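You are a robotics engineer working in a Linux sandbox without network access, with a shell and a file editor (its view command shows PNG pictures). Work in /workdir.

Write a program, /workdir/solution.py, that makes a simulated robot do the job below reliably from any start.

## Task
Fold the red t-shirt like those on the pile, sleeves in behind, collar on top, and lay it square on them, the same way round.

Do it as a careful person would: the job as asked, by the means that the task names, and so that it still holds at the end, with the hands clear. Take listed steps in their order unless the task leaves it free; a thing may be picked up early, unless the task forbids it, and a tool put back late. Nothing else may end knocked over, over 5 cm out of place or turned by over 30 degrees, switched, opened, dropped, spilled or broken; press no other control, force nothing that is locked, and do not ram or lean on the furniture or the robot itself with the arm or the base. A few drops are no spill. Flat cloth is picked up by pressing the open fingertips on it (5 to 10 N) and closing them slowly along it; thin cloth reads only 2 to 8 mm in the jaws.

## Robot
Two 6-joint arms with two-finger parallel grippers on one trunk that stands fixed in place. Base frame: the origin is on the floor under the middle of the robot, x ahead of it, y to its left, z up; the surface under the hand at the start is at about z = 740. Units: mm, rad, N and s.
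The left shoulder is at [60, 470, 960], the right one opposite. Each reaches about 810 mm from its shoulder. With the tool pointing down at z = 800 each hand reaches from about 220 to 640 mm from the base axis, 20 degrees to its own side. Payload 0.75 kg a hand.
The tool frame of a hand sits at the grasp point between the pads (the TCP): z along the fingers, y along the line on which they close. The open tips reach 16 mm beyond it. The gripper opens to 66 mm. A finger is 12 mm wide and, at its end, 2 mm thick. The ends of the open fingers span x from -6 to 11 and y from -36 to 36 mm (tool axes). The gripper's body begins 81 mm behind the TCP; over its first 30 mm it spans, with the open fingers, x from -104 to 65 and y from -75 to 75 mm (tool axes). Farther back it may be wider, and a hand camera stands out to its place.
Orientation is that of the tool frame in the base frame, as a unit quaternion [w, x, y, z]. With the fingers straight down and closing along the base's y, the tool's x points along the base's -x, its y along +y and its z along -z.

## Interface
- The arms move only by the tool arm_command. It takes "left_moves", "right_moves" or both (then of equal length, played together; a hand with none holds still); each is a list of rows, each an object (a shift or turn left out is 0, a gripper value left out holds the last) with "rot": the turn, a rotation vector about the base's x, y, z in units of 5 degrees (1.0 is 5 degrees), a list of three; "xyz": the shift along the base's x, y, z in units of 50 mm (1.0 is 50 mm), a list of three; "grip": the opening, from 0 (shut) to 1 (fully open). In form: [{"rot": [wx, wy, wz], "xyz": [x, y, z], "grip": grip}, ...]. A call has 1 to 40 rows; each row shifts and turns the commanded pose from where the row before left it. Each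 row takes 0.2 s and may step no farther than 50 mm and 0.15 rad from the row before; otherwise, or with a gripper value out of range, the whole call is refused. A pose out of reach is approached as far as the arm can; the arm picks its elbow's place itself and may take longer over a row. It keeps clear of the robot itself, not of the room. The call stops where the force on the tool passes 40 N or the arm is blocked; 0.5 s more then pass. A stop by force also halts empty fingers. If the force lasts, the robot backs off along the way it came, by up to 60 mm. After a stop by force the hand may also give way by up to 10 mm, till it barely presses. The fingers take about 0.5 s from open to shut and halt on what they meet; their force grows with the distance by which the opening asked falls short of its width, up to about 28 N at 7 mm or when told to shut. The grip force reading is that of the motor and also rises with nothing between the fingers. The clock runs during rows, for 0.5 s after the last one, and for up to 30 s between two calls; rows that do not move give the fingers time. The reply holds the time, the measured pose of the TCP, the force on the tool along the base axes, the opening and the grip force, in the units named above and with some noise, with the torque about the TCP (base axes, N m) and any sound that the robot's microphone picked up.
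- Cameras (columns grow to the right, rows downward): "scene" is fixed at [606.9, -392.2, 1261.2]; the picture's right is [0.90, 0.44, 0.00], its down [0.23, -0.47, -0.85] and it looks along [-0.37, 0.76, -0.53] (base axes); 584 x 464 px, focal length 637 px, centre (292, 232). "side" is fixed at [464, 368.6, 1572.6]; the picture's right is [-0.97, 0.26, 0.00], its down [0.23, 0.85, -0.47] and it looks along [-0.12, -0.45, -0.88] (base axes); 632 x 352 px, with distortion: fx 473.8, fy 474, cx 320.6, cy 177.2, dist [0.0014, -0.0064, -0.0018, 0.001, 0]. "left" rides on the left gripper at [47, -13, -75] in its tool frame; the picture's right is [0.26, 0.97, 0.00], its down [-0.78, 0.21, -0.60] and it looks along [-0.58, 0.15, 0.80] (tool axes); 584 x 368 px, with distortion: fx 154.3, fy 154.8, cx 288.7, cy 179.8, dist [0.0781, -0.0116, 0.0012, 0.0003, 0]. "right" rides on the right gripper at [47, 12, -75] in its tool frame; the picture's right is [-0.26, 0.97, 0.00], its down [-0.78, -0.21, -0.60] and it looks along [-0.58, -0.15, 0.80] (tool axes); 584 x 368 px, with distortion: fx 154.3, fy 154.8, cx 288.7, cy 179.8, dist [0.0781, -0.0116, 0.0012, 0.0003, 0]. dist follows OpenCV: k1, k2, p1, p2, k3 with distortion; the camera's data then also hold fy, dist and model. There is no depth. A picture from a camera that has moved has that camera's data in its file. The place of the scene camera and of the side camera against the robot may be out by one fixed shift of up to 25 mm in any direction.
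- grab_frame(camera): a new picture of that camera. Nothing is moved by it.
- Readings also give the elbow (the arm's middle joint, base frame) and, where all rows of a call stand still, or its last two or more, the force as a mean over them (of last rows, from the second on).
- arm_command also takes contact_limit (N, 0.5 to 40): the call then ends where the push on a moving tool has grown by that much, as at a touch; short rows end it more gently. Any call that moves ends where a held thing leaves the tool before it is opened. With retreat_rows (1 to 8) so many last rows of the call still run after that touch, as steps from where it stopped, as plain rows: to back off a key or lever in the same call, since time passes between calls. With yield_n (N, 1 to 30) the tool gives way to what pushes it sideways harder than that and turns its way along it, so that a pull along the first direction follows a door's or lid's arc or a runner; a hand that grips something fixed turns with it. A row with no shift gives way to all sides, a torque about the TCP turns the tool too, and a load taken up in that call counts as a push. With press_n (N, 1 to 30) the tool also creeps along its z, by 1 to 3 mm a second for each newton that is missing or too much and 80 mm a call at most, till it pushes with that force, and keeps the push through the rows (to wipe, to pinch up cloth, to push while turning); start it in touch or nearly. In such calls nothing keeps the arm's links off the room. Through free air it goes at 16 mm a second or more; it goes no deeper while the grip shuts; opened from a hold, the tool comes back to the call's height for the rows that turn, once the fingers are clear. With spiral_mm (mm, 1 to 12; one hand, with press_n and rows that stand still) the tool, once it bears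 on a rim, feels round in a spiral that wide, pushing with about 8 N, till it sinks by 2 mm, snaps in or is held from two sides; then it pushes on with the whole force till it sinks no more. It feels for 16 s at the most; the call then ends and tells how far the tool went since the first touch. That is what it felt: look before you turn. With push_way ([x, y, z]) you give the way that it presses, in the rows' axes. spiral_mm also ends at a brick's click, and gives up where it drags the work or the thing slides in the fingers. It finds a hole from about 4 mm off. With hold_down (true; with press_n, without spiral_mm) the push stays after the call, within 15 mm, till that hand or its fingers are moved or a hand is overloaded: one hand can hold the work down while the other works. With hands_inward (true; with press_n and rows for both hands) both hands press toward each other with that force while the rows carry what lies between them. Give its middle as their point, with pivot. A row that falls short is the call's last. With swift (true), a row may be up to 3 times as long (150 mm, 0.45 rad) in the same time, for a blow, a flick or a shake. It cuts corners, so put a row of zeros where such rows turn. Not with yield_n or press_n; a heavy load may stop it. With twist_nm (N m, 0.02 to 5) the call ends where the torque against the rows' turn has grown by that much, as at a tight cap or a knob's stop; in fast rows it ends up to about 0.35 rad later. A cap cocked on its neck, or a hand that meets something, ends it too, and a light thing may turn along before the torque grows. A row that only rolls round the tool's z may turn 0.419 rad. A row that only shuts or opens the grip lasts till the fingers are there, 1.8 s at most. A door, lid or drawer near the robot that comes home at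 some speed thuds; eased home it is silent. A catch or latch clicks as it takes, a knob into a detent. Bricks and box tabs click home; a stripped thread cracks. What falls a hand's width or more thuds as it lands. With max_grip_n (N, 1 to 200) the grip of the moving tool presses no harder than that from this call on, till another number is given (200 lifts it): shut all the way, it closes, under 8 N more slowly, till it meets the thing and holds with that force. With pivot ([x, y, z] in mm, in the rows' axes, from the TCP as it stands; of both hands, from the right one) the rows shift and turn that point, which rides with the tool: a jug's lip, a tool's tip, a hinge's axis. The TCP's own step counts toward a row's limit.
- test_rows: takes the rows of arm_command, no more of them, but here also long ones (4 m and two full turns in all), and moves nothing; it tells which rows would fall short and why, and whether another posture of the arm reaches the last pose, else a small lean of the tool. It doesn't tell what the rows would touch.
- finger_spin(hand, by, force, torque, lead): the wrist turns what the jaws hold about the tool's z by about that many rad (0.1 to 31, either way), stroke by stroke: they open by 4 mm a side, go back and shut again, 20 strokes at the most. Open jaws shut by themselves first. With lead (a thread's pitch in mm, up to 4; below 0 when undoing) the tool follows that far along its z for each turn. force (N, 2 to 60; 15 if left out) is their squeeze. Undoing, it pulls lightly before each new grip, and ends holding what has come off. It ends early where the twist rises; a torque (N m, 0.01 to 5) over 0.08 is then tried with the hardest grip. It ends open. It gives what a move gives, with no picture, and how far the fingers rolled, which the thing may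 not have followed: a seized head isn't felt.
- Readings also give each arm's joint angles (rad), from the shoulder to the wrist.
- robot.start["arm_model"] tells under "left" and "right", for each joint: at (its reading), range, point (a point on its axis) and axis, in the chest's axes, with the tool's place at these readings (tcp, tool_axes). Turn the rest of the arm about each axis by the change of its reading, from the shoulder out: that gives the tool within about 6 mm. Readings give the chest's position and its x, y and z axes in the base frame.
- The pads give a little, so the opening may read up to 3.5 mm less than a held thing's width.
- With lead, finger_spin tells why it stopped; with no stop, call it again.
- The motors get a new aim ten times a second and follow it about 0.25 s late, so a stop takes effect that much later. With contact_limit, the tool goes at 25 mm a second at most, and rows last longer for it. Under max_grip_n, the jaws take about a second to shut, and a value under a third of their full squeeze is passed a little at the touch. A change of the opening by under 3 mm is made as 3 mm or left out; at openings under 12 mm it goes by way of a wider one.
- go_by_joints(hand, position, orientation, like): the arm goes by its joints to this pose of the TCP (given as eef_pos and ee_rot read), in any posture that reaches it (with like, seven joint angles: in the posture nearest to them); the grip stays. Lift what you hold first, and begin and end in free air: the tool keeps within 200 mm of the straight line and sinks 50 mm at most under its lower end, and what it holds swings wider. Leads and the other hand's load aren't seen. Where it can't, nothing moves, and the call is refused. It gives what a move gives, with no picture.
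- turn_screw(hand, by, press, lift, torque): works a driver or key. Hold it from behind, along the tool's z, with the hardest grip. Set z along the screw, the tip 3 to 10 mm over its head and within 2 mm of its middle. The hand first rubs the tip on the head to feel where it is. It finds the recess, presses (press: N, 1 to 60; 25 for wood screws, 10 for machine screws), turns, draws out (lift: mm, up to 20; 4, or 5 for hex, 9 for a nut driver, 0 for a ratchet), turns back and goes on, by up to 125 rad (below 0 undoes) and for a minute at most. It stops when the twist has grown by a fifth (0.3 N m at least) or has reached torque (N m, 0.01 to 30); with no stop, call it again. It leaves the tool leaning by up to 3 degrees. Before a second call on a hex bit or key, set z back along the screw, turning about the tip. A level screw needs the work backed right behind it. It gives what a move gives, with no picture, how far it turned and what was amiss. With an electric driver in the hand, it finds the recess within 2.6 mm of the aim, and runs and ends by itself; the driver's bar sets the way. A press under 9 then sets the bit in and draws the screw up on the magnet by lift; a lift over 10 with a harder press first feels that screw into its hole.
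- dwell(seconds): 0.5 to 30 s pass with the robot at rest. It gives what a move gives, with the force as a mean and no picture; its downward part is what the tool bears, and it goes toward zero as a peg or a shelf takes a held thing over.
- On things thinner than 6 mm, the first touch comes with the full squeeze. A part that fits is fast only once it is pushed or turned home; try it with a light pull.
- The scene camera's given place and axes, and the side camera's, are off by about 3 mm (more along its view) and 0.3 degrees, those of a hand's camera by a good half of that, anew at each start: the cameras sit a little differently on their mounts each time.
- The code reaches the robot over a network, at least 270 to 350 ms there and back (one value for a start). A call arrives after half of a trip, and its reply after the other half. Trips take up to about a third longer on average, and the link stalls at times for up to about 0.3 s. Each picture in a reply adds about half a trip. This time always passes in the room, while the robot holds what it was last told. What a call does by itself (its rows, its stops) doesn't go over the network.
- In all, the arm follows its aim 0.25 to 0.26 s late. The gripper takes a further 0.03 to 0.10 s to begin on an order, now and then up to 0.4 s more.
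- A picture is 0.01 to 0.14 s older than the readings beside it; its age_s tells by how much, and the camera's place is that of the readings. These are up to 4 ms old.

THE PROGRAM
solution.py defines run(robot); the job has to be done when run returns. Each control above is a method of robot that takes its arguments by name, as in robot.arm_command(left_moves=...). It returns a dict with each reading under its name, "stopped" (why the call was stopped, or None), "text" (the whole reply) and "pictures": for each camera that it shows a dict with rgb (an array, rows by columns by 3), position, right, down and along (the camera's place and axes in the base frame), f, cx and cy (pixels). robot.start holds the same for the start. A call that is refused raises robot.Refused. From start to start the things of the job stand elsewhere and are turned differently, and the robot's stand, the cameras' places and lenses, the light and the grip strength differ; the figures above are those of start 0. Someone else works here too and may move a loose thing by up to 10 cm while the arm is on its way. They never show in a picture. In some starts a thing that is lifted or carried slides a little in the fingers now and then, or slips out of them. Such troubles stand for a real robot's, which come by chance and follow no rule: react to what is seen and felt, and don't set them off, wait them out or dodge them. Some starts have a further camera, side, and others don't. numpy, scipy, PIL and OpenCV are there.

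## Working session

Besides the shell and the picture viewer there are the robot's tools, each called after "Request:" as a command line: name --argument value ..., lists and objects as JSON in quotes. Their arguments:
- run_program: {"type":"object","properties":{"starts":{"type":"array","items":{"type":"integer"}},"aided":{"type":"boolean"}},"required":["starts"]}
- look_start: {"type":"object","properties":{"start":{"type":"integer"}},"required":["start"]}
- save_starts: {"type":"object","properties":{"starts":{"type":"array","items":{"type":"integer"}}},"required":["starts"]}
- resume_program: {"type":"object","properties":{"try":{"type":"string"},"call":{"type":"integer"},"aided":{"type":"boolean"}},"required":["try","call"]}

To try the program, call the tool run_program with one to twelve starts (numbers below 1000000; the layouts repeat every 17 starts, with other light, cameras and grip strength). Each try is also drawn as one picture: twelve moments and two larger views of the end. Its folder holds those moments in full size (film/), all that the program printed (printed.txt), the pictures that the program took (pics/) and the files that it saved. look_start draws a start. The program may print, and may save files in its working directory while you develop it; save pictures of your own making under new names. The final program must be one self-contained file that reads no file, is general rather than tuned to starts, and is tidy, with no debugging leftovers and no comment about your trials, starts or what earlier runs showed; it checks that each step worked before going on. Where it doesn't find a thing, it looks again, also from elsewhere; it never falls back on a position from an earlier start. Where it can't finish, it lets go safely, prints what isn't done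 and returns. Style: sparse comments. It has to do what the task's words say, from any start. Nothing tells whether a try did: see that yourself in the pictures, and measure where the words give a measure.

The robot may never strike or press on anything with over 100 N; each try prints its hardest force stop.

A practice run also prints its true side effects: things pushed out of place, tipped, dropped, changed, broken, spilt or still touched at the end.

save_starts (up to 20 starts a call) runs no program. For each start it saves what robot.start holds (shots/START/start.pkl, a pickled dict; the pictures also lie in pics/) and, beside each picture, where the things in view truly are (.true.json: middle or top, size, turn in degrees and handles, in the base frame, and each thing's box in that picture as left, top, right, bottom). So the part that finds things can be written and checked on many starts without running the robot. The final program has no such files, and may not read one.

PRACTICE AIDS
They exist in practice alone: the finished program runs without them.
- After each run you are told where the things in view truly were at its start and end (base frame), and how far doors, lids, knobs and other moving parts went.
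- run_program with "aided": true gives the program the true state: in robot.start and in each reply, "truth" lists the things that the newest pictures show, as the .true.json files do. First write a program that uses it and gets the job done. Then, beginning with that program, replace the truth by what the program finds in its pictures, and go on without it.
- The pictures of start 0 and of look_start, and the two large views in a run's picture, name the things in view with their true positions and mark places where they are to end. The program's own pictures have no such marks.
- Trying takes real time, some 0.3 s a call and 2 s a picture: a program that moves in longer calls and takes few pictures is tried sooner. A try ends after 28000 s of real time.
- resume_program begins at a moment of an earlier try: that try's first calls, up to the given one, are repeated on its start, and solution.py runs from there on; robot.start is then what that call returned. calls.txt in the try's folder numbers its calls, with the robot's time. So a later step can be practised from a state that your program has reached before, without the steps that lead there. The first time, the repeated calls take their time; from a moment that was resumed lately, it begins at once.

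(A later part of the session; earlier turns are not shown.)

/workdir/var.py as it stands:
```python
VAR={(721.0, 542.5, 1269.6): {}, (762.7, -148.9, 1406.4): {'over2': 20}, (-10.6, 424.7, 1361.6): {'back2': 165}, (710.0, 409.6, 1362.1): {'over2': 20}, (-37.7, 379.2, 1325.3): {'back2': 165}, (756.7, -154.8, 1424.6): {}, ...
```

```bash
cd /workdir && echo "VAR={}" > var.py && cat mk.sh && wc -l p_*.py && cat p_job.py
```

```text
#!/bin/bash
cat p_head.py p_seg.py p_view.py p_shape.py p_eyes.py p_arms.py p_dbg.py var.py p_job.py > solution.py
python3 -m py_compile solution.py
  148 p_arms.py
   57 p_dbg.py
  106 p_eyes.py
   35 p_head.py
  362 p_job.py
   42 p_seg.py
   84 p_shape.py
  115 p_view.py
  949 total
PRESS = TABLE + 12
TOUCH = TABLE + 26
DOWN = dict(push_way=[0, 0, -1])
LOOKS = ({'left': pose((430, 420), 1130, -90, (0, -25)), 'right': pose((400, -250), 1130, 90, (0, 25))},
         {'left': pose((330, 300), 1130, -20, (-12, -12)), 'right': pose((330, -170), 1130, 20, (-8, 10))},
         {'left': pose((480, 330), 1080, -60, (5, -10)), 'right': pose((430, -200), 1080, 60, (10, 15))})
# Where the shirt has to lie for each fold so that both hands reach it, and by how much it may be off.
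STATIONS = (((445, 75, 89), (35, 25, 9)), ((400, 75, 89), (75, 55, 20)), ((446, -66, 0), (35, 18, 8)))
# Where both hands reach over the pile.
BENCH = np.array([362., 182., 2.])
# By the way of a push in the pile's axes: how far the pushed edge is from the middle, and its slant; the share of
# a turn that the pile follows, and how far its middle swings aside for each degree to the right and to the left.
FOOT = {0: 120, 90: 112, 180: 134, -90: 107}
TAPER = {0: 0, 90: -3, 180: 0, -90: 3}
FOLLOW = {0: .5, 90: .8, 180: .5, -90: 1.}
SWING = {0: (1., 1.), 90: (.45, 1.15), 180: (1., 1.), -90: (1.6, 1.6)}


def pushed(pile, side, turn, length):
    """The pile's pose after a straight push."""
    line = np.r_[pile[:2], pile[2] + turn + side + TAPER[side]]
    return np.r_[to_base((length, SWING[side][int(turn > 0)] * turn), line), pile[2] + FOLLOW[side] * turn]


def first_push(pile, side, goal):
    """The turn and length of the first of the equal pushes that take the pile to the goal."""
    def miss(plan):
        end = pile
        for turn in plan[:-1]:
            end = pushed(end, side, turn, plan[-1])
        return np.r_[end[:2] - goal[:2], wrap(end[2] - goal[2]), .25 * plan[:-1]]

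    distance = np.linalg.norm(goal[:2] - pile[:2])
    plans = []
    for count in int(distance / 115) + np.array([1, 2]):
        most = np.full(count, min(21, distance / count / 3))
        plan = least_squares(miss, np.r_[0 * most, 50], bounds=(np.r_[-most, 0], np.r_[most, 150]))
        plans.append((plan.cost + 40 * count, *plan.x[[0, -1]]))
    return min(plans)[1:]


class Job:
    def __init__(self, robot):
        self.robot = robot
        self.arms = Arms(robot)
        self.eyes = Eyes()
        self.scene = None
        self.shirt = None
        self.folds = 0
        self.home = None
        self.twist = 0.

    def view(self, camera):
        picture = self.robot.grab_frame(camera=camera)['pictures'][camera]
        return View(camera, picture, self.arms.wrist(camera) if camera in HANDS else None)

    def shoot(self, poses):
        self.arms.travel(poses, opening=0., rest=4)
        views = [self.view(camera) for camera in [*poses, 'scene']]
        self.scene = views[-1]
        if self.shirt is not None:
            self.eyes.register(views)
        return views

    def disturbed(self):
        """True if cloth and bare table have changed places since the last look."""
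        then, now = self.scene, self.view('scene')
        cloth = cv2.erode(then.cloth, disc(9))
        changed = (cloth & now.bare).sum() + (cv2.erode(then.bare & cv2.erode(1 - then.cloth, disc(9)), disc(5)) & now.cloth).sum()
        LOG('  gone', (cloth & now.bare).sum(), changed, cloth.sum())
        return changed > max(.04 * cloth.sum(), 500)

    def pile_looks(self):
        x, y = (450, 550) if self.eyes.pile is None else self.eyes.pile[:2]
        right = {'right': LOOKS[0]['right']} if y < 300 else {}
        return [{'left': pose((x + dx, y + dy), z, yaw), **right} for dx, dy, z, yaw in
                ((-30, 15, 1165, -90), (0, -20, 1120, 0), (10, -110 if y > 300 else 40, 1080, 40))]

    def survey(self):
        """Finds the table, the flat shirt and the pile."""
        views = self.shoot({**LOOKS[0], **self.pile_looks()[0]})
        for poses in LOOKS:
            views += self.shoot(poses)[:2]
            if self.eyes.calibrate(views):
                shirt, (seen, match, _) = self.eyes.find_shirt(views, np.r_[[0.] * 4, [100.] * 6], 0, 180, np.inf, True)
                if seen > .8 and match > .9:
                    self.shirt = shirt
                    trace_shirt(self, 'survey', seen, match, _)
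                    return self.locate_pile(views)
        raise Unfinished('no shirt is seen lying flat')

    def locate_pile(self, views=()):
        views = list(views)
        for k in range(0 if views else 1, 4):
            if k:
                views += self.shoot(self.pile_looks()[k - 1])
            shirt = shirt_outline(self.shirt, self.folds) if self.folds < 3 else None
            pile, (seen, match, _) = self.eyes.find_pile(views, shirt)
            trace_pile(self, pile, views, seen, match)
            if match > .85:
                self.eyes.pile = pile
                if seen > .93 or k == 3:
                    return
        raise Unfinished('the pile is not seen')

    def locate_shirt(self, expected=None, folded=0):
        """Finds the shirt as it should be after the last step or, failing that, as it was before."""
        guesses = [(self.shirt, self.folds)]
        if expected is not None:
            guesses.insert(0, (expected, self.folds + folded))
        views = []
        for poses in LOOKS:
            views += self.shoot(poses)
            found = []
            for guess, self.folds in guesses:
                self.shirt, (seen, match, spill) = self.eyes.find_shirt(views, guess, self.folds, *(
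                    (30, 160) if poses is LOOKS[0] else (60, 400)))
                trace_shirt(self, 'look', seen, match, spill)
                if seen > .9 and match > .93 and spill < 25:
                    return
                found.append((match * min(seen / .7, 1) - spill / 600, self.shirt, self.folds))
        score, self.shirt, self.folds = max(found, key=lambda f: f[0])
        if score < .75:
            raise Unfinished('the shirt has rumpled')

    def press_points(self, goal):
        """A spot on the cloth for each hand that stays in its reach all the way to the goal."""
        inset, span, reach = (45, T['span'], T['sreach']) if self.folds == 2 else (40, 180, 590)
        grid = np.mgrid[-220:221:10, -160:161:10].reshape(2, -1).T.astype(float)
        depth = -outside(to_base(grid, self.shirt), shirt_outline(self.shirt, self.folds))
        grid = grid[depth > min(inset, depth.max() - 8)]
        halfway = (self.shirt[:3] + goal) / 2
        points = {}
        for hand in HANDS:
            far = np.max([np.linalg.norm(to_base(grid, p) - SHOULDER[hand][:2], axis=1)
                          for p in (self.shirt, halfway, goal)], 0)
            wish = SIDE[hand] * span * way(80 - halfway[2])
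            if self.folds == 2:
                # The trailing one of the flaps underneath has to be pinned, or it rolls out.
                wish = SIDE[hand] * span * np.array([1. if abs(halfway[2]) > 20 else -1., 0])
                motion = to_base(wish, goal) - to_base(wish, self.shirt)
                wish[1] = -np.clip(motion @ way(halfway[2] + 90), -T['pin'], T['pin'])
            points[hand] = grid[np.argmin(np.linalg.norm(grid - wish, axis=1) + 3 * np.maximum(far - reach, 0))]
        return points

    def slide(self, station):
        """Presses the fingertips on the cloth and carries it over the table."""
        start = self.shirt[:3]
        goal = np.r_[station[:2], start[2] + np.clip(1.05 * wrap(station[2] - start[2]), -105, 105)]
        strip = self.folds == 2
        points = self.press_points(goal)
        yaws = {'left': 0, 'right': 0 if abs(start[2]) > 40 else 45} if strip else {'left': -90, 'right': 50}

        def hands(t, z):
            p = start + t * (goal - start) + np.sin(np.pi * t) * np.array([0 if strip else 12, 8, 0])
            return {h: pose(to_base(points[h], p), z, yaws[h] + (t - .5) * (goal - start)[2]) for h in HANDS}

        self.arms.hover(hands(0, TABLE + 90), 33. if strip else 53.)
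        if self.disturbed():
            return self.locate_shirt()
        if self.arms.move([hands(0, PRESS)], 200):
            press = dict(press_n=7, wait=3, **DOWN) if strip else {}
            self.arms.move([hands(t, PRESS) for t in np.linspace(0, 1, 9)[1:]], 130, **press)
        self.arms.move([self.arms.shifted(HANDS, 90 * UP)], 200)
        self.locate_shirt(np.r_[goal, self.shirt[3:]])

    def pinch(self, spots, opening, least):
        """Pinches the cloth up at the first of the spots, and at the next where a hand has less than `least` in it.
        False if the cloth has been moved meanwhile."""
        arms, hands = self.arms, HANDS
        for attempt, spot in enumerate(spots):
            arms.hover({h: spot[h] + np.r_[75 * UP, 0, 0, 0] for h in hands}, opening)
            if not attempt and self.disturbed():
                return False
            arms.move([{h: spot[h] for h in hands}], 200)
            for _ in range(4):
                steps = int(max(arms.width(h) for h in hands) / 7) + 1
                rows = {h: [(arms.aim[h] - np.r_[.2 * (k + 1) * UP, 0, 0, 0], w) for k, w in enumerate(
                    [None, None, *np.linspace(arms.width(h), 0, steps + 1)[1:], 0, 0, 0])] for h in hands}
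                if arms.play(rows, press_n=6 + attempt, **DOWN) and all(arms.width(h) < 16 for h in hands):
                    break
            arms.move([arms.shifted(hands, 45 * UP)], 150, rest=1)
            hands = [h for h in hands if not (least if attempt < 2 else 1.5) < arms.width(h) < 16]
            if not hands:
                return True
            opening = min(opening + 10, OPEN)
            arms.move([arms.shifted(hands, -10 * UP)], 100)
            arms.let_go(hands)
        raise Unfinished('the fingers get no hold of the cloth')

    def fold_side(self):
        """Lifts the shirt along the fold line till side and sleeve hang, and lays it down over them."""
        side, (hem, top), back, over = ((1, T['w1'], T['back1'], T['over1']), (-1, T['w2'], T['back2'], T['over2']))[self.folds]
        ends = to_base([(448 - MIDDLE, side * top), (22 - MIDDLE, side * hem)], self.shirt)
        along = heading(ends[0] - ends[1])
        out = side * way(along + 90)

        def hands(s, z, taut=4):
            return {h: pose(p + s * out + SIDE[h] * taut * way(along), z, along - 90 - 90 * SIDE[h])
                    for h, p in zip(HANDS, ends)}

        if not self.pinch([hands(0, PRESS, apart) for apart in (0, -3, -6, -10)], 46., 1.5):
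            return self.locate_shirt()
        lift = [hands(-back * share, TOUCH + z) for share, z in ((.08, 59), (.4, 137), (1, 180))]
        lay = [hands(-back * .6, TOUCH + 94), hands(over * .3 - back * .25, TOUCH + 38), hands(over, TOUCH + 18)]
        if self.arms.carry(lift, 200, retreat=1):
            self.arms.carry(lay, 160)
        self.arms.let_go(HANDS)
        expected = self.shirt.copy()
        expected[:2] += (over + 10) * out
        expected[4 + 3 * self.folds:7 + 3 * self.folds] = np.linspace(hem, top, 3)
        self.locate_shirt(expected, 1)

    def approach_pile(self, above):
        """False if the pile has been moved meanwhile."""
        self.arms.hover(above, OPEN)
        if self.disturbed():
            return False
        if self.home is None:
            self.home = self.eyes.pile[:3]
        return True

    def draw_out(self):
        """Draws the pile away from what stands behind it, by the open fingertips on its top."""
        arms, pile = self.arms, self.eyes.pile
        point, shift = to_base((0, T['dragv']), pile), np.array([0, min(445 - pile[1], -30)])
        hand = lambda p, z: {'left': pose(p, PILE_TOP + z, pile[2] - 90)}
        if self.approach_pile(hand(point, 70)):
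            arms.move([hand(point, 8)], 100)
            arms.move([hand(point + shift, 8)], 60, wait=12, rest=2, press_n=T['dragn'], **DOWN)
            arms.move([arms.shifted(['left'], 80 * UP)])
            self.eyes.pile = pile + np.r_[shift, 0, 0, 0]
        self.locate_pile()

    def shove(self, side, turn, length):
        """One straight push by two fingertips at the pile's foot, which swings to lie along them."""
        arms, pile = self.arms, self.eyes.pile
        end = pushed(pile, side, turn, length)
        course = pile[2] + turn + side + TAPER[side]
        lean = 0 if self.folds < 3 else T['lean'][side % 180 > 0]
        yaw = course - side - side % 180 - self.twist

        def hand(back, z=T['tipz']):
            tips = to_base((length - FOOT[side] - back, -.5 * turn), np.r_[pile[:2], course])
            return {'left': by_fingertips(pose(tips, TABLE + z, yaw, lean * way(course)))}

        start = length + 26 + 1.1 * abs(turn)
        if not self.approach_pile(hand(start, 105)):
            return self.locate_pile()
        down = arms.move([hand(start)], 150)
        if down:
            arms.settle(['left'])
            arms.move([hand(start - 10), hand(0)], T['pspeed'], rest=2)
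            trace_push(self, end, side, turn, length)
            self.eyes.pile = np.r_[end, pile[3:]]
        arms.move([arms.shifted(['left'], np.r_[-20 * down * way(course), z]) for z in (3, 110)], 150)
        self.locate_pile()
        if down and length > 40 + 1.5 * abs(turn):
            self.twist = np.clip(self.twist + .7 * wrap(self.eyes.pile[2] - end[2]), -14, 14)

    def steer(self, goal, side, least=12.):
        """Pushes the pile on one side till it has come abreast of the goal."""
        for _ in range(8):
            if (goal - self.eyes.pile[:3])[:2] @ way((goal[2] + self.eyes.pile[2]) / 2 + side) < least:
                break
            self.shove(side, *first_push(self.eyes.pile, side, goal))
            least = min(least, 16)

    def fetch_pile(self):
        """Brings the pile beside the strip."""
        self.locate_pile()
        if self.eyes.pile[1] > 475:
            self.draw_out()
            # If the top shirt has slid on the lower one, it is pushed back over it.
            if self.eyes.pile[4] > FOLDED[1] + 15:
                self.shove(90, 0, 5)
            if self.eyes.pile[1] > 475:
                return
        self.steer(np.r_[BENCH[0] + 10, self.eyes.pile[1] - 15, BENCH[2]], 180, least=45)
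        self.steer(BENCH, -90)
        self.steer(BENCH, 180, least=22)
        self.locate_shirt()

    def return_pile(self):
        """Pushes the pile back to where it stood. Its ends are in reach only on one side of x = 440 each."""
        if self.home is None:
            return
        self.locate_pile()
        self.steer(np.r_[to_base((min(460 - self.home[0], 0), 0), self.home), self.home[2]], 90)
        self.steer(self.home, 0 if self.eyes.pile[0] > 425 else 180, least=20)
        off = self.eyes.pile[:3] - self.home
        LOG('HOME', self.home, off)
        if np.linalg.norm(off[:2]) > 40 or abs(wrap(off[2])) > 24:
            raise Unfinished('the pile is not back in its place')

    def fold_onto_pile(self):
        """Lifts the strip by its middle and lays it down on the pile, the hem half first."""
        s, pile = self.shirt, self.eyes.pile
        stations, centres = np.linspace(s[3], 440, 3), (s[4:7] - s[7:10]) / 2
        middle = to_base((T['cut'] - MIDDLE, np.interp(T['cut'], stations, centres)), s)
        along = s[2] + heading((stations[2] - stations[0], centres[2] - centres[0]))
        half, splay = T['half'], np.interp(T['half'], [46, 55, 62, 70], [24, 19, 15, 10])

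        # The hands lean apart so that their bodies clear each other.
        def hands(p, z, turn, lean, apart=T['xtaut']):
            poses = {h: pose(p + SIDE[h] * (half - 5 + apart) * way(turn + 90), z - 15,
                             turn + 90 if h == 'left' else max(turn, 2) - 90,
                             lean * way(turn) - SIDE[h] * splay * way(turn + 90)) for h in HANDS}
            return {h: by_fingertips(in_reach(h, q)) for h, q in poses.items()}

        if not self.pinch([hands(middle, PRESS, along, 0, apart) for apart in (0, 9, 15, 0)], T['xop'], 4.4):
            self.locate_pile()
            return self.locate_shirt()
        lay = [hands(to_base((u + T['du'], T['dv']), pile), PILE_TOP + z, pile[2], lean) for u, z, lean in T['xlay']]
        lift = [hands(middle + (14, 0), TABLE + 120, along, 8), hands(middle + (40, 5), TABLE + 270, along / 2, 18),
                hands(middle + (51, 50), PILE_TOP + T['xlay'][0][1], pile[2], 22), lay[0]]
        held = self.arms.carry(lift, 220, retreat=1)
        if held:
            if T['snap']:
                trace_snap(self, ('scene', 'side'))
            self.arms.carry(lay[1:], T['xspeed'])
        self.arms.let_go(HANDS)
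        if held:
            self.folds = 3
        else:
            self.locate_shirt()

    def inspect(self):
        views = self.shoot(self.pile_looks()[0])
        trace_end(self, views, self.eyes.overhang(views))
        return views

    def work(self):
        self.survey()
        for _ in range(16):
            station, slack = np.array(STATIONS[self.folds], float)
            off = self.shirt[:3] - station
            if self.home is None and (np.abs(np.r_[off[:2], wrap(off[2])]) > slack).any():
                self.slide(station)
            elif self.folds < 2:
                self.fold_side()
            elif self.eyes.pile[1] > BENCH[1] + 25:
                self.fetch_pile()
            else:
                self.fold_onto_pile()
            if self.folds == 3:
                break
        else:
            raise Unfinished('the shirt is not folded')
        self.inspect()


def run(robot):
    trace_start(robot)
    job = Job(robot)
    for step in (job.work, job.return_pile, job.inspect):
        try:
            step()
        except Unfinished as why:
            job.arms.withdraw()
            print('Not done:', why)
            LOG('NOT DONE', why)
```

```bash
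cd /workdir && cat p_head.py p_arms.py p_dbg.py
```

```text
import cv2
import numpy as np
from scipy.optimize import least_squares
from scipy.spatial.transform import Rotation as Rot

TABLE = 740.
HANDS = ('left', 'right')
UP = np.array([0., 0., 1.])


def way(deg):
    return np.array([np.cos(np.radians(deg)), np.sin(np.radians(deg))])


def heading(d):
    return np.degrees(np.arctan2(d[1], d[0]))


def wrap(deg):
    return (deg + 180) % 360 - 180


def at(p, z):
    return np.array([p[0], p[1], z], float)


def to_base(points, pose):
    """pose is x, y, heading; points are (along, to the left)."""
    return np.asarray(points, float) @ np.array([way(pose[2]), way(pose[2] + 90)]) + pose[:2]


def to_own(points, pose):
    return (np.asarray(points, float) - pose[:2]) @ np.array([way(pose[2]), way(pose[2] + 90)]).T


SHOULDER = {'left': np.array([60., 470., 960.]), 'right': np.array([60., -470., 960.])}
SIDE = {'left': 1, 'right': -1}
OPEN = 66.


class Unfinished(Exception):
    pass


def pose(p, z, yaw, lean=(0., 0.)):
    """Fingers down and closing across `yaw`; `lean` is the way that they point, in degrees."""
    return np.r_[p[0], p[1], z, yaw, lean]


def rotation(q):
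    return (Rot.from_rotvec([q[5], -q[4], 0], degrees=True) * Rot.from_euler('z', q[3], degrees=True)
            * Rot.from_quat([0, 1, 0, 0]))


def by_fingertips(q):
    """The pose that has the fingertips where q has the TCP."""
    return q - np.r_[rotation(q).apply([0, 0, 16]), 0, 0, 0]


def stretch(hand, q):
    return np.linalg.norm(q[:3] - rotation(q).apply([0, 0, 200]) - SHOULDER[hand])


def in_reach(hand, q):
    """The pose, leaned outward as far as the arm needs it."""
    q = q.copy()
    while stretch(hand, q) > 592 and np.hypot(*q[4:]) < (50 if q[2] < TABLE + 150 else 70):
        q[4:] += way(heading(q[:3] - SHOULDER[hand]))
    return q


class Arms:
    def __init__(self, robot):
        self.robot = robot
        self.reply = robot.start
        self.aim = {h: self.read(h) for h in HANDS}

    def read(self, hand, near_yaw=0.):
        turn = Rot.from_quat(np.roll(self.reply[hand + '_ee_rot'], -1))
        z = turn.apply(UP)
        lean = np.degrees(np.arctan2(np.hypot(*z[:2]), -z[2])) * way(heading(z))
        rest = turn.inv() * rotation(np.r_[0, 0, 0, near_yaw, lean])
        return np.r_[self.reply[hand + '_eef_pos'], near_yaw + rest.as_rotvec(degrees=True)[2], lean]

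    def wrist(self, hand):
        """The TCP, and the axes of the link before the last joint: the readings' error is steady in these."""
        model = self.robot.start['arm_model'][hand]
        roll = self.reply[hand + '_joint angles'][-1] * np.sign(np.dot(model['axis'][-1], model['tool_axes'][2]))
        return self.read(hand)[:3], (rotation(self.read(hand)) * Rot.from_euler('z', -roll)).as_matrix().T

    def width(self, hand):
        return self.reply[hand + '_gripper_width']

    def settle(self, hands):
        """Counts the next rows from where the hands are read, which makes up for sag and creep."""
        for hand in hands:
            self.aim[hand] = self.read(hand, self.aim[hand][3])

    def play(self, paths, **options):
        """paths: hand -> list of (pose, opening or None). False if the robot stopped on the way."""
        for first in range(0, max(map(len, paths.values())), 40):
            moves = {}
            for hand, path in paths.items():
                rows = moves[hand + '_moves'] = []
                for q, opening in path[first:first + 40]:
                    turn = rotation(q) * rotation(self.aim[hand]).inv()
                    rows.append({'xyz': ((q - self.aim[hand])[:3] / 50).tolist(),
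                                 'rot': (turn.as_rotvec(degrees=True) / 5).tolist()})
                    if opening is not None:
                        rows[-1]['grip'] = float(opening / OPEN)
                    self.aim[hand] = q
            try:
                self.reply = self.robot.arm_command(**moves, **options)
            except self.robot.Refused as why:
                self.reply = {**self.robot.dwell(seconds=.5), 'stopped': str(why)}
            trace_move(self, paths)
            failed = self.reply.get('stopped') or any(np.hypot(*(self.read(h) - self.aim[h])[:2]) > 50 for h in paths)
            if failed or 'press_n' in options:
                self.settle(paths)
            if failed:
                return False
        return True

    def move(self, stops, speed=240., opening=None, wait=0, rest=0, late=0., **options):
        """stops: list of {hand: pose}; the hands pass them together, easing in and out."""
        lines = {h: np.array([self.aim[h]] + [in_reach(h, s[h]) for s in stops]) for h in stops[0]}
        legs = np.max([np.maximum(np.linalg.norm(d[:, :3], axis=1) / speed, np.linalg.norm(d[:, 3:], axis=1) / 40)
                       for d in (np.diff(line, axis=0) for line in lines.values())], 0)
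        clock = np.r_[0, np.cumsum(legs + 1e-4)]
        count = int(np.ceil(clock[-1] / .2)) + 2
        pace = np.minimum(np.minimum(np.arange(count), np.arange(count)[::-1]) + .5, 2)
        times = np.r_[np.zeros(wait), np.cumsum(pace) / pace.sum(), np.ones(rest)] * clock[-1]
        return self.play({h: [(np.array([np.interp(t, clock, c) for c in line.T]),
                               opening if t >= late * clock[-1] else None) for t in times]
                          for h, line in lines.items()}, **options)

    def carry(self, stops, speed, retreat=0.):
        """Moves held cloth. If it slips out within the first `retreat` of the way, the hands go back. True if held."""
        hands = list(stops[0])
        line = [self.shifted(hands, 0 * UP)] + stops
        passed = 0
        for _ in range(3):
            through = self.move(line[passed + 1:], speed)
            held = all(self.width(h) > 1.2 for h in hands)
            if through:
                break
            points = np.array([stop['left'][:3] for stop in line[passed:]])
            gaps = np.linalg.norm(points - self.aim['left'][:3], axis=1)
            passed += np.argmin(gaps[:-1] + gaps[1:] - np.linalg.norm(np.diff(points, axis=0), axis=1))
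            if not held and passed < retreat * len(stops):
                self.move(line[passed::-1], 150)
                break
        return held

    def shifted(self, hands, shift):
        return {h: self.aim[h] + np.r_[shift, 0, 0, 0] for h in hands}

    def travel(self, goal, opening=None, rest=0):
        """Through free air, clear of the pile."""
        high = lambda q, z: np.r_[q[:2], max(q[2], z), q[3:]]
        stops = [{h: high(self.aim[h], TABLE + 115) for h in goal}, {h: high(goal[h], TABLE + 115) for h in goal}, goal]
        for _ in range(2):
            if self.move(stops, opening=opening, rest=rest, late=.6):
                return
        raise Unfinished('the arm is blocked on its way')

    def hover(self, goal, opening):
        self.travel(goal, opening)
        self.settle(goal)

    def let_go(self, hands, opening=26.):
        self.play({h: [(self.aim[h] + np.r_[0, 0, dz, 0, 0, 0], opening) for dz in (.5, 1, 1)] for h in hands})
        self.move([self.shifted(hands, 70 * UP)])

    def withdraw(self):
        """Sets down what is still held and takes the hands clear."""
        holding = [h for h in HANDS if 1.2 < self.width(h) < 14]
        if holding:
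            self.move([{h: np.r_[self.aim[h][:2], TABLE + 30, self.aim[h][3:]] for h in holding}], 100, contact_limit=15)
            self.let_go(holding, 40.)
        self.move([{h: np.r_[q[:2], max(q[2], TABLE + 200), q[3:]] for h, q in self.aim.items()}])


import time,sys
np.set_printoptions(suppress=True,precision=1,linewidth=220)
def LOG(*a):
    with open('log.txt','a') as f: print(*a,file=f)
T=dict(w1=(97,89),w2=(97,93),back2=135,half=55,cut=242,xtaut=0,xop=60.,xspeed=240,xlay=((162,263,25),(124,239,25),(40,206,22),(-38,140,16),(-89,52,8)),du=-8,dv=-3,pstep=7,snap=1,pats=(),patz=20,patop=20.,back1=150,over1=45,over2=0,
       dragv=-55,dragn=22,axle=0.,wide=.5,stroke=115,lean=(7,18),tipz=10,pspeed=100,pin=35,span=130,hand=0,sreach=688)
T0=time.time()
HOMES=[(463,547),(402,564),(375,581),(411,574),(417,566),(503,555),(401,537),(450,574),(398,556),(388,559),(410,538),(417,552),(533,557),(486,548),(491,593),(448,546),(500,564)]
def startno(robot):
    for t in robot.start.get('truth') or []:
        if t['name'].startswith('folded') and t['centre'][2]>762: return int(np.argmin(np.linalg.norm(np.array(HOMES)-t['centre'][:2],axis=1)))
    return -1
def trace_start(robot):
    c=np.array(robot.start['pictures']['scene']['position']);v=[x for k,x in VAR.items() if np.abs(c-k).max()<.2];v=v[0] if v else {};T.update(v);LOG('LAYOUT',v,'cams',list(robot.start['pictures']))
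def trace_move(A,paths):
    r=A.reply;f=sys._getframe(2)
    while f.f_code.co_name in('move','play','travel','carry'): f=f.f_back
    s=f"  {f.f_code.co_name:12s} t={r['clock']} real={time.time()-T0:.0f} {r.get('stopped') or ''}"
    for h in paths:
        q=A.read(h,A.aim[h][3]);s+=f" | {h[0]} {q[:3]} e{(q-A.aim[h])[:3]} Fz {r[h+'_ft_force'][2]} w {r[h+'_gripper_width']} {r[h+'_finger_force']}"
    x=r.get('text','').split('chest axes')[-1].split('\n',1)[1:]
    LOG(s,*[t.replace('\n',' ')[:300] for t in x if t.strip() and not r.get('stopped')])
def trace_snap(J,cams=('side','scene')):
    for c in cams:
        r=J.robot.grab_frame(camera=c if c in J.robot.start['pictures'] else 'scene')
    for t in r.get('truth') or []:
        LOG('  TRUTH',{k:v for k,v in t.items() if k not in('box','size','tilt','foot_top_z')})
_vi=View.__init__
def _vinit(s,c,p,m=None): _vi(s,c,p,m);s.rgb=np.asarray(p['rgb'])[...,::-1].copy()
View.__init__=_vinit
NP=[0]
def merged(views,polys,c,z,name,r=300,s=1.):
    if views[0] is None: return
    X,Y=np.meshgrid(np.arange(c[0]+r,c[0]-r,-s),np.arange(c[1]+r,c[1]-r,-s),indexing='ij');P=np.dstack([X,Y]).astype(float);acc=0;w=1e-9
    for v in views:
        k=v.sample(cv2.erode(cv2.dilate(v.cloth|v.bare,disc(5)),disc(7)),P,z)+1e-4*v.sample(np.ones_like(v.cloth),P,z)
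        k=(k*(abs(v.origin[2]-z)/np.linalg.norm(np.dstack([P,0*X+z])-v.origin,axis=2))**12*(1 if v.camera in HANDS else .3))[...,None];acc=acc+k*v.sample(v.rgb,P,z);w=w+k
    im=(acc/w).astype('u1')
    for p in polys: cv2.polylines(im,[np.c_[(c[1]+r-p[:,1])/s,(c[0]+r-p[:,0])/s].astype('i4')],True,(0,255,0))
    cv2.imwrite(f'm{NP[0]:02d}_{name}.png',im);NP[0]+=1
def trace_shirt(J,tag,*q):
    merged(sys._getframe(1).f_locals['views'],[shirt_outline(J.shirt,J.folds)],J.shirt,745,f'f{J.folds}',300,1.25)
    LOG('SHIRT',tag,J.folds,J.shirt,np.round(q,2).tolist(),'','table',J.eyes.table);trace_snap(J,('side',))
def truth_piles(J):
    out={}
    for c in ('side','scene'):
        if c not in J.robot.start['pictures'] or len(out)==2: continue
        for t in J.robot.grab_frame(camera=c).get('truth') or []:
            if t['name'].startswith('folded'): out['top' if t['centre'][2]>762 else 'bot']=[*t['centre'][:2],t['yaw']+90]
    return out
def trace_pile(J,pile,views,*q):
    LOG('PILE',pile,np.round(q,2).tolist(),'truth',truth_piles(J));merged(views[:1],[pile_outline(pile)],pile,780,'pile',180,1.)
def trace_push(J,p,*a): LOG('PUSHED',p,np.round(a).tolist(),'twist',round(J.twist,1))
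def trace_end(J,V,over):
    merged(V[:1],[pile_outline(J.eyes.pile)],J.eyes.pile,797,'end',180,.75);LOG('  trace_end over',over,'stray',J.eyes.stray(V));trace_snap(J,('side',))
```

```bash
cd /workdir && cat p_seg.py p_view.py p_shape.py p_eyes.py
```

```text
def disc(n):
    return cv2.getStructuringElement(cv2.MORPH_ELLIPSE, (n, n))


def filled(mask, least):
    out = np.zeros_like(mask)
    for c in cv2.findContours(mask, cv2.RETR_EXTERNAL, cv2.CHAIN_APPROX_NONE)[0]:
        if cv2.contourArea(c) >= least:
            cv2.drawContours(out, [c], 0, 1, -1)
    return out


def segment(rgb):
    """Masks of red cloth, of the print on it and of the bare table."""
    f = cv2.GaussianBlur(rgb.astype('f4'), (0, 0), .7) + 6
    hue = np.dstack([np.log(f[..., 0] / f[..., 1]), np.log(f[..., 1] / f[..., 2])])
    a, b = hue[..., 0], hue[..., 1]
    lit = f.max(2) > 40
    seed = cv2.morphologyEx((lit & (a - b > .33) & (a > .33)).astype('u1'), cv2.MORPH_OPEN, disc(5))
    none = np.zeros_like(seed)
    if seed.sum() < 200:
        return none, none, none
    red = np.median(hue[seed > 0], 0)
    ring = (cv2.dilate(seed, disc(31)) > cv2.dilate(filled(seed, 0), disc(7))) & lit & (b > red[1] + .14)
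    if ring.sum() < 100:
        return none, none, none
    wood = np.median(hue[ring], 0)
    share = (hue - wood) @ (red - wood) / ((red - wood) @ (red - wood))
    cloth = cv2.morphologyEx((lit & (share > .5)).astype('u1'), cv2.MORPH_OPEN, disc(3))
    whole = filled(cloth, 150)
    woody = lit & (a + b > wood.sum() - .2) & (b > wood[1] - .13)
    pale = (f[..., 1] > 1.5 * np.median(f[..., 1][seed > 0])) & (share < .5)
    enclosed = cv2.morphologyEx(whole, cv2.MORPH_CLOSE, disc(25)) > 0
    cream = cv2.morphologyEx((enclosed & pale & ~woody).astype('u1'), cv2.MORPH_OPEN, disc(3))
    whole = filled(whole | cream, 150)
    ink = whole & pale
    bare = cv2.morphologyEx((woody & (whole == 0)).astype('u1'), cv2.MORPH_OPEN, disc(3))
    count, label = cv2.connectedComponents(cv2.morphologyEx(bare | whole, cv2.MORPH_CLOSE, disc(5)))
    bare &= np.isin(label, label[cv2.erode(seed, disc(5)) > 0]).astype('u1')
    return whole, ink, bare


def border(mask, keep, step=4):
    """Points of the mask's outline where `keep` holds, away from the picture's rim."""
    out = [np.zeros((0, 2))]
    for c in cv2.findContours(mask, cv2.RETR_EXTERNAL, cv2.CHAIN_APPROX_NONE)[0]:
        c = c[:, 0]
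        if len(c) > 40:
            t = (np.roll(c, -3, 0) - np.roll(c, 3, 0)).astype(float)
            normal = np.c_[-t[:, 1], t[:, 0]] / (np.hypot(*t.T)[:, None] + 1e-9)
            ok = keep[c[:, 1], c[:, 0]] & (c > 2).all(1) & (c < np.array(mask.shape[::-1]) - 3).all(1)
            out.append((c + .5 * normal)[ok][::step])
    return np.vstack(out)


def outside(points, polygon):
    """Signed distance from an anticlockwise polygon, positive outside."""
    e = np.roll(polygon, -1, 0) - polygon
    x, y = points[:, :1] - polygon[:, 0], points[:, 1:] - polygon[:, 1]
    t = np.clip((x * e[:, 0] + y * e[:, 1]) / ((e * e).sum(1) + 1e-9), 0, 1)
    dist = np.sqrt(((x - t * e[:, 0]) ** 2 + (y - t * e[:, 1]) ** 2).min(1))
    crossed = ((y < 0) != (y < e[:, 1])) & ((x * e[:, 1] - y * e[:, 0]) * e[:, 1] < 0)
    return np.where(crossed.sum(1) % 2, -dist, dist)


class View:
    """One picture as rays. `slip` corrects its pose: a turn (degrees) about the mount's pivot and axes, and a shift."""

    def __init__(self, camera, picture, mount=None):
        self.camera = camera
        self.origin = np.array(picture['position'], float)
        u, _, v = np.linalg.svd([picture['right'], picture['down'], picture['along']])
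        self.axes = u @ v
        self.pivot, self.mount_axes = mount or (self.origin, self.axes)
        f = picture['f']
        self.lens = np.array([[f, 0, picture['cx']], [0, picture.get('fy', f), picture['cy']], [0, 0, 1.]])
        self.dist = np.array(picture.get('dist', [0] * 5), float)
        self.slip = np.zeros(6)
        self.cloth, self.ink, self.bare = segment(np.asarray(picture['rgb']))
        step = 4 if camera in HANDS else 7
        self.edge = self.rays(border(self.cloth, cv2.dilate(self.bare, disc(7)) > 0, step))
        top = cv2.morphologyEx(self.bare | self.cloth, cv2.MORPH_CLOSE, disc(5))
        rim = self.rays(border(top, cv2.dilate(self.cloth, disc(9)) == 0, step))
        if len(rim) > 10:
            flat = lambda d: (d @ self.axes.T)[:, :2] / (d @ self.axes[2])[:, None] * f
            every = flat(self.rays(border(top, np.ones_like(top, bool), 1))).astype('f4')
            rim = rim[outside(flat(rim), cv2.convexHull(every)[:, 0].astype(float)) > -5]
        self.rim = rim[rim[:, 2] < -.25]

    def rays(self, pixels):
        if not len(pixels):
            return np.zeros((0, 3))
        n = cv2.undistortPointsIter(pixels.reshape(-1, 1, 2).astype(float), self.lens, self.dist,
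                                    None, None, (cv2.TERM_CRITERIA_COUNT, 25, 0))[:, 0]
        d = np.c_[n, np.ones(len(n))] @ self.axes
        return d / np.linalg.norm(d, axis=1)[:, None]

    def corrected(self, slip):
        turn = Rot.from_rotvec(np.radians(slip[:3]) @ self.mount_axes).as_matrix()
        return turn, self.pivot + turn @ (self.origin - self.pivot) + slip[3:]

    def land(self, rays, z, slip=None):
        turn, o = self.corrected(self.slip if slip is None else slip)
        d = rays @ turn.T
        return o[:2] + d[:, :2] * ((z - o[2]) / np.minimum(d[:, 2], -.02))[:, None]

    def scale(self, rays):
        """Pixels to the millimetre where these rays land."""
        return min(self.lens[0, 0], 250) * np.abs(rays[:, 2]) ** 1.5 / (self.origin[2] - TABLE)

    def miss(self, rays, polygon, heights, slip=None):
        """By how many pixels the rays pass outside the polygon, drawn up between these heights."""
        return np.min([outside(self.land(rays, z, slip), polygon) for z in heights], 0) * self.scale(rays)

    def sample(self, image, points, z):
        """The image at these places; 0 where they are out of sight."""
        turn, o = self.corrected(self.slip)
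        d = (np.dstack([points, np.full(points.shape[:2], z)]) - o) @ turn @ self.axes.T
        x, y = (d[..., i] / np.maximum(d[..., 2], 1e-3) for i in (0, 1))
        r = np.minimum(x * x + y * y, 6)
        k1, k2, p1, p2, k3 = self.dist
        s = 1 + r * (k1 + r * (k2 + r * k3))
        u = (x * s + 2 * p1 * x * y + p2 * (r + 2 * x * x)) * self.lens[0, 0] + self.lens[0, 2]
        v = (y * s + 2 * p2 * x * y + p1 * (r + 2 * y * y)) * self.lens[1, 1] + self.lens[1, 2]
        return cv2.remap(image.astype('f4'), np.where(r < 5.5, u, -9).astype('f4'), v.astype('f4'), cv2.INTER_LINEAR)


def solve(values, priors, terms, widths):
    """Robust Gauss-Newton. values: name -> array; priors: name -> (mean, spread); terms: (function, names)."""
    index, size = {}, 0
    for name in priors:
        index[name] = np.arange(size, size + len(values[name]))
        size += len(values[name])
    for width in widths:
        lhs, rhs = np.zeros((size, size)), np.zeros(size)
        for name, (mean, spread) in priors.items():
            weight = 1 / np.asarray(spread, float) ** 2
            lhs[index[name], index[name]] += weight
            rhs[index[name]] += weight * (mean - values[name])
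        for function, names in terms:
            args = [values[n] for n in names]
            r = function(*args)
            free = [(i, j) for i, n in enumerate(names) if n in priors for j in range(len(args[i]))]
            if not len(r) or not free:
                continue
            slope = np.array([function(*args[:i], args[i] + .05 * np.eye(len(args[i]))[j], *args[i + 1:]) - r
                              for i, j in free]) / .05
            where = np.array([index[names[i]][j] for i, j in free])
            weighted = slope / (1 + (r / width) ** 2) ** 2 / max(width, 2) ** 2
            lhs[np.ix_(where, where)] += weighted @ slope.T
            rhs[where] -= weighted @ r
        step = np.linalg.solve(lhs, rhs)
        for name in priors:
            values[name] = values[name] + step[index[name]]
    return values


# Half of the flat shirt's outline: along from the hem, and across from the centre line.
HALF = np.array([(0, 179), (290, 179), (275, 218), (376, 280), (449, 153), (480, 70), (492, 58), (480, 32),
                 (476, 0)], float)
MIDDLE = 240.
FOLDED = (230., 205.)
PILE_TOP = TABLE + 42
PILE_SIDES = (TABLE + 10, PILE_TOP - 10)
FLAT = (TABLE + 3,)


def shirt_outline(shape, folds):
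    """shape: pose of the middle, where the near end lies, and three half widths of each folded side."""
    sides = []
    for widths, folded in ((shape[4:7], folds > 0), (shape[7:10], folds > 1)):
        side = HALF
        if folded:
            shoulder = np.interp(widths[2], HALF[5:2:-1, 1], HALF[5:2:-1, 0])
            side = np.vstack([np.c_[np.linspace(shape[3], shoulder, 3), widths], HALF[5:]])
        sides.append(side - (MIDDLE, 0))
    return to_base(np.vstack([sides[1] * (1, -1), sides[0][-2::-1]]), shape)


def pile_outline(shape):
    """shape: pose, length, width."""
    a, b = shape[3] / 2, shape[4] / 2
    half = np.array([(-a, b - 12), (0, b), (a - 25, b), (a, b - 15)])
    return to_base(np.vstack([half * (1, -1), half[::-1]]), shape)


def table_outline(t):
    """t: near, far, right and left edge, and the turn."""
    return to_base([(t[0], t[2]), (t[1], t[2]), (t[1], t[3]), (t[0], t[3])], np.array([0, 0, t[4]]))


class Chart:
    """The views merged from above: cloth counts 1, bare table -1, what is unseen 0."""
    CELL = 5.

    def __init__(self, views, table, z):
        self.corner = table_outline(table).min(0) - 40
        x, y = (np.arange(a, b + 40, self.CELL) for a, b in zip(self.corner, table_outline(table).max(0)))
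        self.points = np.dstack(np.meshgrid(x, y, indexing='ij'))
        cloth = sum(v.sample(v.cloth, self.points, z) for v in views)
        bare = sum(v.sample(v.bare, self.points, z) for v in views)
        self.value = ((cloth - bare) / np.maximum(cloth + bare, 1)).astype('f4')
        self.ink = sum(v.sample(v.ink, self.points, z) for v in views) / np.maximum(cloth, 1)

    def fill(self, polygon, size, corner):
        mask = np.zeros(size, 'u1')
        cv2.fillPoly(mask, [np.round((polygon - corner)[:, ::-1] / self.CELL * 8).astype('i4')], 1, shift=3)
        return mask

    def mask(self, polygon):
        return self.fill(polygon, self.value.shape, self.corner)

    def clear(self, polygon):
        self.value[cv2.dilate(self.mask(polygon), disc(7)) > 0] *= 0

    def search(self, outline, shape, turns, radius):
        """The shape, shifted and turned to where it matches best."""
        best, found = -np.inf, shape
        far = np.linalg.norm(self.points - shape[:2], axis=2) > radius
        for turn in turns:
            polygon = outline(np.r_[0, 0, shape[2] + turn, shape[3:]])
            n = int(np.abs(polygon).max() / self.CELL) + 7
            inside = self.fill(polygon, (2 * n + 1, 2 * n + 1), -n * self.CELL)
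            score = cv2.filter2D(self.value, -1, 2. * inside - cv2.dilate(inside, disc(11)),
                                 borderType=cv2.BORDER_CONSTANT)
            score[far] = -np.inf
            k = np.unravel_index(score.argmax(), score.shape)
            if score[k] > best:
                best, found = score[k], np.r_[self.points[k], shape[2] + turn, shape[3:]]
        return found

    def check(self, polygon):
        """The share of the polygon that was seen, the share of that which is cloth, and cloth around it (cm2)."""
        mask = self.mask(polygon)
        inside = self.value[mask > 0]
        seen = np.abs(inside) > .3
        around = cv2.dilate(mask, disc(31)) > cv2.dilate(mask, disc(7))
        return (seen.mean(), (inside > .3).sum() / max(seen.sum(), 1),
                (self.value[around] > .6).sum() * self.CELL ** 2 / 100)


class Eyes:
    """Corrects each picture's pose by the table's edges, and fits outlines to the cloth."""

    def __init__(self):
        self.mounts = {}
        self.table = None
        self.pile = None

    def adjust(self, views, things, widths, first=False, other=None):
        """things: name -> (shape, spread, outline, heights). Edges nearer to `other` are left out. Returns the shapes."""
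        values, priors, terms = {'table': self.table}, {}, []
        if first:
            priors['table'] = self.table, [200, 200, 200, 200, 5]
        for name, (shape, spread, _, _) in things.items():
            values[name], priors[name] = shape, (shape, spread)
        for i, view in enumerate(views):
            on_hand = view.camera in HANDS
            mount = values[view.camera] = self.mounts.setdefault(view.camera, np.zeros(6))
            if first:
                priors[view.camera] = 0, np.repeat([3.5, 2.5] if on_hand else [.25, 12], 3)
            values[i], priors[i] = view.slip - mount, (0, np.repeat([.7, 2] if on_hand else [.03, .3], 3))
            top = table_outline(self.table)
            rim = view.rim[view.miss(view.rim, top, [TABLE - 20]) > view.miss(view.rim, top, [TABLE])]
            terms.append((lambda m, s, t, v=view, r=rim: v.miss(r, table_outline(t), [TABLE], m + s),
                          [view.camera, i, 'table']))
            for name, (shape, _, outline, heights) in things.items():
                limit = 45 * view.scale(view.edge)
                if other:
                    limit = np.minimum(limit, np.abs(view.miss(view.edge, *other)))
                rays = view.edge[np.abs(view.miss(view.edge, outline(shape), heights)) < limit]
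                terms.append((lambda m, s, x, v=view, r=rays, o=outline, h=heights: v.miss(r, o(x), h, m + s),
                              [view.camera, i, name]))
        solve(values, priors, terms, widths)
        self.table = values['table']
        for i, view in enumerate(views):
            self.mounts[view.camera] = values[view.camera]
            view.slip = values[view.camera] + values[i]
        return [values[name] for name in things]

    def calibrate(self, views):
        rim = np.vstack([v.land(v.rim, TABLE) for v in views])
        if len(rim) < 60:
            return False
        self.table = np.r_[np.percentile(rim, [6, 94], axis=0).T.ravel(), 0]
        self.adjust(views, {}, [40, 30, 20, 15, 10], first=True)
        self.adjust(views, {}, [10, 6, 4, 3, 2], first=True)
        return True

    def register(self, views):
        for view in views:
            view.slip = self.mounts.get(view.camera, np.zeros(6))
        self.adjust(views, {}, [8, 4, 2])

    def find_shirt(self, views, guess, folds, turn=30, radius=160, first=False):
        """The fitted shape, and Chart.check of it."""
        heights = (TABLE + 4, TABLE + 9) if folds else FLAT
        outline = lambda shape: shirt_outline(shape, folds)
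        chart = Chart(views, self.table, np.mean(heights))
        pile = None if self.pile is None else (pile_outline(self.pile), PILE_SIDES)
        if pile:
            chart.clear(pile_outline(self.pile + np.r_[0, 0, 0, 20, 20]))
        shape = chart.search(outline, guess, np.arange(-turn, turn + 1, 5), radius)
        spread = [50, 50, 10, 3 if folds else .01] + [20] * 6
        shape, = self.adjust(views, {'shirt': (shape, spread, outline, heights)}, [16, 12, 8, 6, 4, 3, 3], first, pile)
        return shape, chart.check(outline(shape))

    def find_pile(self, views, shirt):
        """The pile's shape, headed to its collar, and Chart.check of it. `shirt` is its polygon, or None if it is on top."""
        heights = PILE_SIDES if shirt is not None else (PILE_SIDES[0], PILE_TOP + 15)
        chart = Chart(views, self.table, heights[1] - 5)
        if shirt is not None:
            chart.clear(shirt)
        if self.pile is not None:
            shape = chart.search(pile_outline, np.r_[self.pile[:3], FOLDED], np.arange(-36, 37, 4), 400)
        else:
            shape = chart.search(pile_outline, np.r_[0, 0, 0, FOLDED], np.arange(-90, 90, 6), np.inf)
            # The print runs lengthwise and lies away from the collar.
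            ink = Chart(views, self.table, PILE_TOP).ink * chart.mask(pile_outline(shape))
            if ink.sum() < 10:
                return shape, (0, 0, 0)
            offset = to_own(np.average(chart.points.reshape(-1, 2), 0, ink.ravel()), shape)
            shape[2] = wrap(shape[2] + 90 * np.round(heading(-offset) / 90))
        shape, = self.adjust(views, {'pile': (shape, [50, 50, 10, 8, 8], pile_outline, heights)}, [8, 5, 4, 3, 2, 2],
                             other=None if shirt is None else (shirt, FLAT))
        return shape, chart.check(pile_outline(shape))

    def overhang(self, views):
        """By how much cloth passes the pile's far, left, near and right side. None if a side is out of sight."""
        points = np.vstack([to_own(v.land(v.edge, PILE_TOP + 10), self.pile) for v in views if v.camera in HANDS])
        half = self.pile[3:5] / 2
        over = []
        for axis, sign in ((0, 1), (1, 1), (0, -1), (1, -1)):
            out = sign * points[:, axis] - half[axis]
            out = out[(out > -40) & (out < 260) & (np.abs(points[:, 1 - axis]) < half[1 - axis] - 30)]
            if len(out) < 4:
                return None
            over.append(np.median(out))
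        return np.array(over)

    def stray(self, views):
        """The area of cloth on the table that is well away from the pile (cm2)."""
        chart = Chart(views, self.table, TABLE + 20)
        chart.clear(pile_outline(self.pile + np.r_[0, 0, 0, 160, 160]))
        return (chart.value > .6).sum() * chart.CELL ** 2 / 100
```

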